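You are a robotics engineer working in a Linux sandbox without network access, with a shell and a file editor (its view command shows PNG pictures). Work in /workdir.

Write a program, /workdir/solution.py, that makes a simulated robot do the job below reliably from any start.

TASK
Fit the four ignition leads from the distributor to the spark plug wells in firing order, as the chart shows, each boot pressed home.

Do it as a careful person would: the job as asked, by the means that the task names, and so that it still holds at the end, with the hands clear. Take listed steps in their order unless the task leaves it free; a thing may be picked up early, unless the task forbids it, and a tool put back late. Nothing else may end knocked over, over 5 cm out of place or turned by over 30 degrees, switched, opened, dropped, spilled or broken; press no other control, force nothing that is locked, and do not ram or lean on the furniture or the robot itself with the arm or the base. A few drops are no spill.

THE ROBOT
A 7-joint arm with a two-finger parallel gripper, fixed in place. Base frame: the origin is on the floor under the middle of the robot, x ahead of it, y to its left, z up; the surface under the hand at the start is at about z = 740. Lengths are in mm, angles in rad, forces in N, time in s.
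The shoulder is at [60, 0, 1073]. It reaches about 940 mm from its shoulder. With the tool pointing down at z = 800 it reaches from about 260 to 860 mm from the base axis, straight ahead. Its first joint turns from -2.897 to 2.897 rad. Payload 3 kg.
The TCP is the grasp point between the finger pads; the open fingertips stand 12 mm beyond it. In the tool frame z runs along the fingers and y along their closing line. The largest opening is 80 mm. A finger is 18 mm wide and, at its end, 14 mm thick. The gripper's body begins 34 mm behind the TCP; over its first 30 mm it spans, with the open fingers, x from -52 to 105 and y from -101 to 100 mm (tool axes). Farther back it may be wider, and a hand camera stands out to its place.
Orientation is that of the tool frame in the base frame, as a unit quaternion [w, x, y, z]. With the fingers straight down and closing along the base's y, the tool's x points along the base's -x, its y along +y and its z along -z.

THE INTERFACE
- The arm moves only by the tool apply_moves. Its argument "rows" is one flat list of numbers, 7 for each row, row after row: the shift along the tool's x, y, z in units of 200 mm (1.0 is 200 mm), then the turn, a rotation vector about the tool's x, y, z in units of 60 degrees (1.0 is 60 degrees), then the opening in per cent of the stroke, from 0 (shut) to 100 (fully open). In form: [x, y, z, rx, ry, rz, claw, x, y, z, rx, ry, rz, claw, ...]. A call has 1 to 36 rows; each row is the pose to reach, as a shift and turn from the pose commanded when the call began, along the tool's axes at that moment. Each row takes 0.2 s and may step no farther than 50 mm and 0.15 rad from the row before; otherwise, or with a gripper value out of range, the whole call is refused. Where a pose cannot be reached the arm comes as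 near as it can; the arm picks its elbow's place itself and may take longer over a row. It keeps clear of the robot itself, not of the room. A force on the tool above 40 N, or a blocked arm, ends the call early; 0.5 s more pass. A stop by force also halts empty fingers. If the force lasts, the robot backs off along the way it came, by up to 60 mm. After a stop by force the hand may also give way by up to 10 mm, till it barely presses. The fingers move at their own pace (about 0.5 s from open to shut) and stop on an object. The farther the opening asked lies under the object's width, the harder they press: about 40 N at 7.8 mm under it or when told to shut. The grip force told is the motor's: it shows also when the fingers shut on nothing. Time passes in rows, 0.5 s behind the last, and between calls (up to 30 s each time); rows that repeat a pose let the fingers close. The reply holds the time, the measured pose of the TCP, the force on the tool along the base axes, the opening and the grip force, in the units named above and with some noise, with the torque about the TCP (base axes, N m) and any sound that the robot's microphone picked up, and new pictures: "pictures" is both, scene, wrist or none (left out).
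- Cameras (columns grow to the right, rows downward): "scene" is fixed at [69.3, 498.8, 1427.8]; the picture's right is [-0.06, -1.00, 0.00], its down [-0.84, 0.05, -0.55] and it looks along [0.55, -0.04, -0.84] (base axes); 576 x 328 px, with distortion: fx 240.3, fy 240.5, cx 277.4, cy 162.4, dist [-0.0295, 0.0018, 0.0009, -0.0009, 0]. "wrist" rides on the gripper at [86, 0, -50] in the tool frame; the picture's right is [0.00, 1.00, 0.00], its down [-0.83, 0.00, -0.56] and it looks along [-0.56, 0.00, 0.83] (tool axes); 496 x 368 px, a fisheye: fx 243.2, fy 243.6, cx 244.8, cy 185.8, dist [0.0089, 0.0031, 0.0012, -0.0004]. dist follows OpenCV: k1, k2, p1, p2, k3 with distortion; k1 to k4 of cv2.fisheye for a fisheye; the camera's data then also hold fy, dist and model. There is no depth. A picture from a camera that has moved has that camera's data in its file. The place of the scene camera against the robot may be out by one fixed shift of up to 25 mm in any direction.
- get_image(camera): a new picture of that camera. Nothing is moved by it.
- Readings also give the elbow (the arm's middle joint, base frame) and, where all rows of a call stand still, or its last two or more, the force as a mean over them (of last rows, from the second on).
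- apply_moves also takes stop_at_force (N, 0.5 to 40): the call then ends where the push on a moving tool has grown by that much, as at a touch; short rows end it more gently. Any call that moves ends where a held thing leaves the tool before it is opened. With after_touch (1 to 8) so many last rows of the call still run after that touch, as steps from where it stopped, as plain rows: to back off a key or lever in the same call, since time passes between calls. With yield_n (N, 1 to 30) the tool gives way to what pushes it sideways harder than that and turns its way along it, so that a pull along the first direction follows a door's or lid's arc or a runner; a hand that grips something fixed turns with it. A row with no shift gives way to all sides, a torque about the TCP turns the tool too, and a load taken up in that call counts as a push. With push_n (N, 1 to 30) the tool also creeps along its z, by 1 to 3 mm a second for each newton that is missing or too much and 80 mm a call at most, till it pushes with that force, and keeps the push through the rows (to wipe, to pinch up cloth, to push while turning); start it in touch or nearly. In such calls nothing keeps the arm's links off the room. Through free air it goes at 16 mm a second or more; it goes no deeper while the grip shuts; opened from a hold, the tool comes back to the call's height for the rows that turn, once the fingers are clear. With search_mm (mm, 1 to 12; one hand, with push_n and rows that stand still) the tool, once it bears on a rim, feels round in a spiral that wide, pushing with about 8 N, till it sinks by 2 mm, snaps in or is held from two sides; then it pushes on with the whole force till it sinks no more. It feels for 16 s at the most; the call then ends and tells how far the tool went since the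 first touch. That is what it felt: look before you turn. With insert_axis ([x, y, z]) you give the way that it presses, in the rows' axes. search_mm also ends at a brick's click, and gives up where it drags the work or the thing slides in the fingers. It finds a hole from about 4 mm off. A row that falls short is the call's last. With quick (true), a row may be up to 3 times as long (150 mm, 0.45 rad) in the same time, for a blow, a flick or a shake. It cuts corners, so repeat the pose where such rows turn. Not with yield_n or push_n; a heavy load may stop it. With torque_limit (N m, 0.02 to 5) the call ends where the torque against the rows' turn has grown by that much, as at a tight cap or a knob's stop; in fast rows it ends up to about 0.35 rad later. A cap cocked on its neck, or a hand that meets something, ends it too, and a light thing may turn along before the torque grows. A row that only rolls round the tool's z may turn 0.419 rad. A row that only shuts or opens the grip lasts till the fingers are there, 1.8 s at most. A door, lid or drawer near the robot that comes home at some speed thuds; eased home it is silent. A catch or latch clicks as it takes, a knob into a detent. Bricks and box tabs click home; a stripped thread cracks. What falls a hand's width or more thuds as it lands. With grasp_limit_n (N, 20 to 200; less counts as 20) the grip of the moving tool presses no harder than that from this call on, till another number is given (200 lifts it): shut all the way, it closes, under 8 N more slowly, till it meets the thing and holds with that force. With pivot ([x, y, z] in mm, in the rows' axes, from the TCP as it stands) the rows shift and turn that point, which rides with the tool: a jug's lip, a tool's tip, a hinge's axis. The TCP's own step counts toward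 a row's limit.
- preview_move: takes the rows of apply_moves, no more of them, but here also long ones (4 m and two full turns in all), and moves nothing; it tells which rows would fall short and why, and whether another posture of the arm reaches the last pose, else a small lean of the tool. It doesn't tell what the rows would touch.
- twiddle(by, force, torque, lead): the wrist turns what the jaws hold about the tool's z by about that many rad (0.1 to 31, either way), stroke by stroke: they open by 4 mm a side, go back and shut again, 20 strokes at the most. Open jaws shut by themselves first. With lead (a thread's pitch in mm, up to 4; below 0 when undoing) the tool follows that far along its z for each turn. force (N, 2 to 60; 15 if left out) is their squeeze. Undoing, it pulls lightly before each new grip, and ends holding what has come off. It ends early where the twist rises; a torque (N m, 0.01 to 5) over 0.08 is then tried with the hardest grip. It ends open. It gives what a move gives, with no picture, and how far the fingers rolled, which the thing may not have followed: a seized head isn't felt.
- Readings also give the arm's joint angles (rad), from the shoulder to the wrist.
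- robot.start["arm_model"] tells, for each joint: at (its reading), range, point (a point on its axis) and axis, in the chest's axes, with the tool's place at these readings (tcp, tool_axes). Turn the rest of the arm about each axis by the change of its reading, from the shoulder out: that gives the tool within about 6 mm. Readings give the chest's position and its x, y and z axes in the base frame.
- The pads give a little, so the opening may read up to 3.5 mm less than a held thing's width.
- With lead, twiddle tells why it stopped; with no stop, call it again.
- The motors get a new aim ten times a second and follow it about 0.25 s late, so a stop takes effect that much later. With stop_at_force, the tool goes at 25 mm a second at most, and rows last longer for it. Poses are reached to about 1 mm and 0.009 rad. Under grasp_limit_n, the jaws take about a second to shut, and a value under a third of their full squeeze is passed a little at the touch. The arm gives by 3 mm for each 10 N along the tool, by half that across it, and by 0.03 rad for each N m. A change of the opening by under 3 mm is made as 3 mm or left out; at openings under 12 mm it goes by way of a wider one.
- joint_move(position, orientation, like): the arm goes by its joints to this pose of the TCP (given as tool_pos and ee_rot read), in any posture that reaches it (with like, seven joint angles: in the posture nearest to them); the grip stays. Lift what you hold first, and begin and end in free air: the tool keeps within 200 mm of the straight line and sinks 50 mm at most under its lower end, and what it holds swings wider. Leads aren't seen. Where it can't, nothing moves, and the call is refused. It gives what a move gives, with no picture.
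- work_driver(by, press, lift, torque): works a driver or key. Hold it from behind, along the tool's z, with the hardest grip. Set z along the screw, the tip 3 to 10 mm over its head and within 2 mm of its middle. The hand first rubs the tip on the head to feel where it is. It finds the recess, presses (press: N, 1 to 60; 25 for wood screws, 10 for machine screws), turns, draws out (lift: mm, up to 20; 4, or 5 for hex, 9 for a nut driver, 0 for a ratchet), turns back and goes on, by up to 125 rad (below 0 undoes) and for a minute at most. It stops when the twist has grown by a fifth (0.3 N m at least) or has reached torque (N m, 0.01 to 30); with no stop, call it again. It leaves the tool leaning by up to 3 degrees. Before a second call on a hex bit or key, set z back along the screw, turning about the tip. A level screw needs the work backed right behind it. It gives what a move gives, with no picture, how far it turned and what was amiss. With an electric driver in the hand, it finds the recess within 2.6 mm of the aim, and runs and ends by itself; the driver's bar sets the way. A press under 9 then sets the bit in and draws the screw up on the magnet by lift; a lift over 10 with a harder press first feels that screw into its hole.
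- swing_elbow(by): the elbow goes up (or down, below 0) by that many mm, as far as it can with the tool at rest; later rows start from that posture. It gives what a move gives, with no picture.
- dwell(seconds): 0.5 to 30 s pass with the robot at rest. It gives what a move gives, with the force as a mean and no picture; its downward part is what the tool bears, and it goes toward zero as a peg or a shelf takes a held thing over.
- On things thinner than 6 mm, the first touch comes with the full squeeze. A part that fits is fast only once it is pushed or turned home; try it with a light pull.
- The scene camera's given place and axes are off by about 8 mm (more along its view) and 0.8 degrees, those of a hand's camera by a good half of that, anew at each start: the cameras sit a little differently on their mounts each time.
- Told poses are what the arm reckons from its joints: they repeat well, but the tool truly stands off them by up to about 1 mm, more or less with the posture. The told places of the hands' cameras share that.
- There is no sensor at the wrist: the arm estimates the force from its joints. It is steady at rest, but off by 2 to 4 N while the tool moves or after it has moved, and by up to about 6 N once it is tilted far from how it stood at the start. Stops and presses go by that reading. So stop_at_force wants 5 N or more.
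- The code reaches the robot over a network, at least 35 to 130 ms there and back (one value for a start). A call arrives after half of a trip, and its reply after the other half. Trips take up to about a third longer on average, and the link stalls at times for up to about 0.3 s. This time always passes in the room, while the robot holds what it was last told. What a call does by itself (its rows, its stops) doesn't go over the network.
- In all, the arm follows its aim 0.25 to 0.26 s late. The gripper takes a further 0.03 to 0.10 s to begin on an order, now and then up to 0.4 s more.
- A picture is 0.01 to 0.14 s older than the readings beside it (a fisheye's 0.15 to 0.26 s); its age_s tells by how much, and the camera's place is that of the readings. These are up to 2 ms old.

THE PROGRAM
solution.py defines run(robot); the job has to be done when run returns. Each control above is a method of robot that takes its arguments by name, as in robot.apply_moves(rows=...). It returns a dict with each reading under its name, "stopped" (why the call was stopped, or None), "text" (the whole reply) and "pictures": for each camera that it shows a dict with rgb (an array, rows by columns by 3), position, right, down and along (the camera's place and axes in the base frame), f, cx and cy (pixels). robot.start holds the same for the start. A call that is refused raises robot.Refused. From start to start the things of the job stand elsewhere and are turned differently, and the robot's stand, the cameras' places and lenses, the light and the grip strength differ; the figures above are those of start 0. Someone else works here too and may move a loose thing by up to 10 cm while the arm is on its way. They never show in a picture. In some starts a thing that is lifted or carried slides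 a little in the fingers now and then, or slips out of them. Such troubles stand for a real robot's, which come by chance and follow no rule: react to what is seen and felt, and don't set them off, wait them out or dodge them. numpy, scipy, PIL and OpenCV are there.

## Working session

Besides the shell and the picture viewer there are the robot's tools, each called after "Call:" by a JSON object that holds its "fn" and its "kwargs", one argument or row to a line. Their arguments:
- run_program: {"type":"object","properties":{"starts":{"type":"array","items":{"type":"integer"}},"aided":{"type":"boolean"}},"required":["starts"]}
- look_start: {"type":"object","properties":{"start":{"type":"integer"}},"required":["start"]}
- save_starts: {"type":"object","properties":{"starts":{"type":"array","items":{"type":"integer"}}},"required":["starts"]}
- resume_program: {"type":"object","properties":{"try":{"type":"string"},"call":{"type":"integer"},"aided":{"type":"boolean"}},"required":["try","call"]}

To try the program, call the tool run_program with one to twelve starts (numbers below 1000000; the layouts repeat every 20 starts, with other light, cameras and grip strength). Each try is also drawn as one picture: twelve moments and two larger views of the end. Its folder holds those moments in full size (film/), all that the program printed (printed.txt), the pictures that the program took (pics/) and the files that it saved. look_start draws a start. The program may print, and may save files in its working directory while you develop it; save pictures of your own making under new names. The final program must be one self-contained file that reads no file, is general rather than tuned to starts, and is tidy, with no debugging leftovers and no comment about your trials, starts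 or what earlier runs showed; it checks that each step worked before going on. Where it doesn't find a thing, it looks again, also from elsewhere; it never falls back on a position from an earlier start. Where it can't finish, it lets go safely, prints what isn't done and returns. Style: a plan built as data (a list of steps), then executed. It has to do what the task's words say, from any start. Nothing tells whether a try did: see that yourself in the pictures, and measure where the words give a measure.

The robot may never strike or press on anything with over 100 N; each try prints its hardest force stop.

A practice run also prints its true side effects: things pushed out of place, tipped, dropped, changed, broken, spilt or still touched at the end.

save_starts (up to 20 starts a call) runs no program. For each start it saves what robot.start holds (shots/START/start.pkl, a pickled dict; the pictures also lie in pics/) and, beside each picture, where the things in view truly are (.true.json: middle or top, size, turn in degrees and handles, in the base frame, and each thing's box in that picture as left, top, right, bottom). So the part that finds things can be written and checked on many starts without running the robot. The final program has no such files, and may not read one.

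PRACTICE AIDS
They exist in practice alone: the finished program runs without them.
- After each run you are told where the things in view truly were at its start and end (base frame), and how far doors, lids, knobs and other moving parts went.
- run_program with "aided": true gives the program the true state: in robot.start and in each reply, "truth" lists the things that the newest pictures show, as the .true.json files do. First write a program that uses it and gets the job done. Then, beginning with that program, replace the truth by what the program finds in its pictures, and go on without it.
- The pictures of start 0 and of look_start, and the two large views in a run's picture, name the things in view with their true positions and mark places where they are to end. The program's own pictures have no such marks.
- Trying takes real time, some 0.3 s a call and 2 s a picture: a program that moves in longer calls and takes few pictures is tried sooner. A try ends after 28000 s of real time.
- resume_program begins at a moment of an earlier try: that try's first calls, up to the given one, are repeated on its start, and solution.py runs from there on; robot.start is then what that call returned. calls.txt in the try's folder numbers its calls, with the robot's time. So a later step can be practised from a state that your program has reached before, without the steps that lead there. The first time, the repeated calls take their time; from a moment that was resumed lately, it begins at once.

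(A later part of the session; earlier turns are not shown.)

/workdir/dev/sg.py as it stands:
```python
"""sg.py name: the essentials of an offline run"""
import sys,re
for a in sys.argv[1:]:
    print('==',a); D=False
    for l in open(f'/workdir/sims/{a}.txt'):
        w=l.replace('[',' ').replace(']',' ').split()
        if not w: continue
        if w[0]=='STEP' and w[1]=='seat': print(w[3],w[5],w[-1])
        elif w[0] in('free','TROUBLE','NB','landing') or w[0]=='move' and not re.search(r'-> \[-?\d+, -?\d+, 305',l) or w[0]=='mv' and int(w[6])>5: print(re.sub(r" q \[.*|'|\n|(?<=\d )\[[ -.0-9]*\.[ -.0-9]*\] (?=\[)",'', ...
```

```bash
cd /workdir/dev; python sg.py r_1 | sed -n 9,36p; awk '/STEP seat the second lead.s distributor boot 0/{on=1} /STEP seat the second lead.s distributor boot 2/{on=0} on' ../sims/r_1.txt | grep -E "mv|TROUBLE" | cut -c1-150 | tail -32; grep -n "def apply_moves" -A42 sim.py | cut -c1-220
```

```text
second plug 93.90
  move cost 16.79 alpha -70 [48, -111, 490] h165 t[0, 0] -> [39, -7, 19] h165 t[0, 70]
  landing [92. -8.  0.]
second distributor 149.70
  free [ 95. -25.  -0.] [ 0.17 -0.18 -0.97]
  NB costs 71.41 inf
  move cost 71.41 alpha 30 [96, -16, 33] h108 t[-14, -24] -> [-24, 104, 45] h-143 t[0, -30]
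  TROUBLE the arm fell short
second distributor 218.50
  free [ 95. -25.  -1.] [ 0.18 -0.12 -0.98]
  NB costs 89.21 inf
  move cost 92.96 alpha 30 [88, -23, 32] h-12 t[12, -25] -> [-21, 100, 45] h-165 t[0, -30]
   mv 256.80 [-13.  67.  44.] peak 8 (body, c2_16) (body, c2_17) (fL, D2) w 11.80 
  TROUBLE the arm fell short
   mv 264.40 [-14.  71.  36.] peak 59 (body, c2_17) (fL, D2) w 10.20 the force passed its limit at 48 N
   mv 268.00 [-13.  66.  39.] peak 43 (body, c2_17) (fL, D2) w 9.80 the force passed its limit at 43 N
   mv 271.50 [-13.  66.  39.] peak 43 (body, c2_17) (fL, D2) w 9.80 the force passed its limit at 43 N
   mv 271.70 [-17.  65.  39.] peak 96 (body, c2_17) (fL, D0) (fL, D2) (fL, c2_17) (fR, D0) w 19.30 the force passed its limit at 92 N
   mv 271.90 [-17.  65.  48.] peak 13 (body, c2_17) (fL, D0) (fL, D2) w 23.50 touch
  NB snag [-0.91  2.88 -0.7 ]
second distributor 276.90
  free [-11.  73. -13.] [-0.02  0.11 -0.99]
  NB costs 258.31 30.18
  move cost 38.15 alpha 50 [1, 65, 110] h138 t[10, -44] -> [-15, 10, 123] h-165 t[0, -50]
   mv 303.30 [-17.  18. 161.] peak 24 (fL, c2_11) w 5.40 
  TROUBLE the boot is not home yet
second distributor 311.30
  free [-13.  -2.  -0.] [-0.22 -0.3  -0.93]
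  TROUBLE the arm fell short
   mv 200.80 [ 70.  75. 240.] peak 1 w 13.40 
   mv 208.70 [ 96. -16.  53.] peak 1 w 13.40 
   mv 209.40 [ 96. -16.  33.] peak 0 w 13.40 
   mv 210.70 [ 96. -16.  33.] peak 0 w 24.00 
   mv 217.90 [117.  -3. 291.] peak 0 w 24.00 
   mv 218.50 [117.  -3. 305.] peak 0 w 24.00 
   mv 219.70 [121. -42. 218.] peak 0 w 24.00 
   mv 221.00 [121. -42. 218.] peak 0 w 80.00 
   mv 223.50 [-50. -17. 305.] peak 0 w 80.00 
   mv 224.20 [-50. -17. 264.] peak 0 w 80.00 
   mv 225.90 [-154.  -80.  249.] peak 0 w 80.00 
   mv 227.50 [ 12. 107. 319.] peak 0 w 80.00 
   mv 228.80 [ 12. 107. 319.] peak 0 w 36.00 
   mv 230.40 [ 78. -47. 305.] peak 0 w 36.00 
   mv 236.50 [ 78. -47.  70.] peak 0 w 36.00 
   mv 237.20 [ 78. -47.  50.] peak 0 w 36.00 
   mv 238.50 [ 78. -47.  50.] peak 0 w 29.00 
   mv 239.40 [ 88. -23.  32.] peak 0 w 29.00 
   mv 240.30 [ 88. -23.  32.] peak 1 w 13.40 
   mv 247.20 [ 89.  31. 236.] peak 1 w 13.40 
   mv 252.20 [-21. 100. 184.] peak 1 w 13.40 
   mv 255.50 [-21. 100.  68.] peak 0 w 13.40 
   mv 256.80 [-13.  67.  44.] peak 8 ('body', 'c2_16') ('body', 'c2_17') ('fL', 'D2') w 11.80 
  TROUBLE the arm fell short
   mv 264.40 [-14.  71.  36.] peak 59 ('body', 'c2_17') ('fL', 'D2') w 10.20 the force passed its limit at 48 N
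   mv 268.00 [-13.  66.  39.] peak 43 ('body', 'c2_17') ('fL', 'D2') w 9.80 the force passed its limit at 43 N
   mv 271.50 [-13.  66.  39.] peak 43 ('body', 'c2_17') ('fL', 'D2') w 9.80 the force passed its limit at 43 N
   mv 271.70 [-17.  65.  39.] peak 96 ('body', 'c2_17') ('fL', 'D0') ('fL', 'D2') ('fL', 'c2_17') ('fR', 'D0') w 19.30 the force passed its limit at 9
   mv 271.90 [-17.  65.  48.] peak 13 ('body', 'c2_17') ('fL', 'D0') ('fL', 'D2') w 23.50 touch
   mv 273.10 [-18.  70.  78.] peak 3 w 23.90 
   mv 276.90 [-12.  49. 222.] peak 1 w 24.00 
161:    def apply_moves(s,rows,stop_at_force=None,**kw):
162-        base=s.F[:3].copy()
163-        for pose,opening in s.goals(rows):
164-            s.jaws(opening); q0=s.q; p0=s.fk()[0]; s.q,_=s.ik(pose,s.q); s.cmd=pose; goal=s.fk(); g=s.gripped
165-            if g in s.welds and goal[0][2]>p0[2]+1: del s.welds[g]; s.sync(); s.text+='heard pop'
166-            if g and g not in s.welds and g[0]!='c' and g in s.notip and s.boot(g).tip[2]>s.E.origin[2]+70: s.notip.discard(g)
167-            share=s.go(goal,max(.2,norm(goal[0]-p0)/40) if norm(goal[0]-p0)>5 or not stop_at_force else .1,stop_at_force or 40,base if stop_at_force else 0)
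168-            if share: return s.stop(q0,share)
169-        s.go(s.fk(),.2); return s.reply()
170-    def joint_move(s,position,orientation,like):
171-        q,e=s.ik((np.array(position),Rotation.from_quat(np.roll(orientation,-1)).as_matrix()),np.array(like),20)
172-        if e>.02: raise s.Refused('no posture')
173-        n=int(np.abs(q-s.q).max()/.04)+2; start=s.q
174-        for k in range(1,n+1):
175-            q0=s.q; s.q=start+(q-start)*(1-np.cos(np.pi*k/n))/2; share=s.go(s.fk(),.04+.4/n)
176-            if share: return s.stop(q0,share)
177-        s.cmd=s.fk(); s.go(s.cmd,.2); return s.reply()
178-    def is_seated(s,i,kind): return ('P' if kind is PLUG else 'D')+str(i) in s.welds
179-
180-def patch(L):
181-    def nothing(*a,**k): pass
182-    def find(self): s=self.arm.robot; self.room.place(s.E,s.C); self.room.off_table=s.E.world(np.array([p for p in lattice(span(-720,720,20),span(-400,400,20),[-70]) if abs(p[0])>560 or p[1]<-230]))
183-    def wiring(self):
184-        s=self.arm.robot; self.room.sockets=s.E.world(np.vstack([WELLS,TOWERS]))
185-        for n,c in enumerate(map(int,os.environ.get('ORDER','1342'))): self.room.seats[n,PLUG]=Boot(PLUG,s.E.world(WELLS[c-1]),-UP); self.room.seats[n,PIN]=Boot(PIN,s.E.world(TOWERS[(1,3,4,2).index(c)]),-UP)
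186-    def fine(s,l): t=np.linspace(0,N,44); return np.column_stack([np.interp(t,np.arange(N+1),c) for c in l.T])+ndimage.gaussian_filter1d(s.rng.normal(size=(44,3))*4,2,axis=0)
187-    def noisy(s,b): return Boot(b.kind,b.shoulder+s.rng.normal(size=3)*.5,unit(b.axis+s.rng.normal(size=3)*.02))
188-    def survey(self):
189-        s=self.arm.robot; self.look_round(L.TABLE_SIGHTS[::2]); s.update(); on=[i for i in range(4) if s.is_seated(i,PLUG) or s.is_seated(i,PIN)]
190-        if sorted(s.active)!=on: s.active=on; s.build()
191-        self.room.loose=[Lead(dict(s.leads[i][0]),fine(s,s.leads[i][1]),np.ones((43,3))) for i in range(4) if i not in on]; return []
192-    def watch(self):
193-        s=self.arm.robot; room=self.room; self.look_round(L.ENGINE_SIGHTS); s.update()
194-        for n,lead in list(room.fitted.items()):
195-            I=[i for i in s.active for k in(PLUG,PIN) if s.is_seated(i,k) and norm(s.leads[i][0][k].shoulder-room.seats[n,k].shoulder)<8]
196-            if not I: del room.fitted[n]; continue
197-            i=I[0]; lead.boots={k:room.seats[n,k] if s.is_seated(i,k) else noisy(s,s.leads[i][0][k]) for k in(PLUG,PIN)}; lead.line=fine(s,s.leads[i][1]); lead.votes=np.ones((43,3))
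198-            if not s.is_seated(i,PIN): b=lead.boots[PIN]; L.note('  free',s.E.local(b.tip).round(),(b.axis@s.E.axes).round(2))
199-    def mouth(self,seat):
200-        s=self.arm.robot; arm=self.arm; g=s.gripped
201-        if g[0]!='PD'[seat.kind is PIN]: raise Trouble('wrong thing held')
202-        true=s.boot(g).into(arm.pose); off=norm(true.tip-self.held.tip)
203-        if off>15: raise Trouble(f'held badly {off:.0f}')
```

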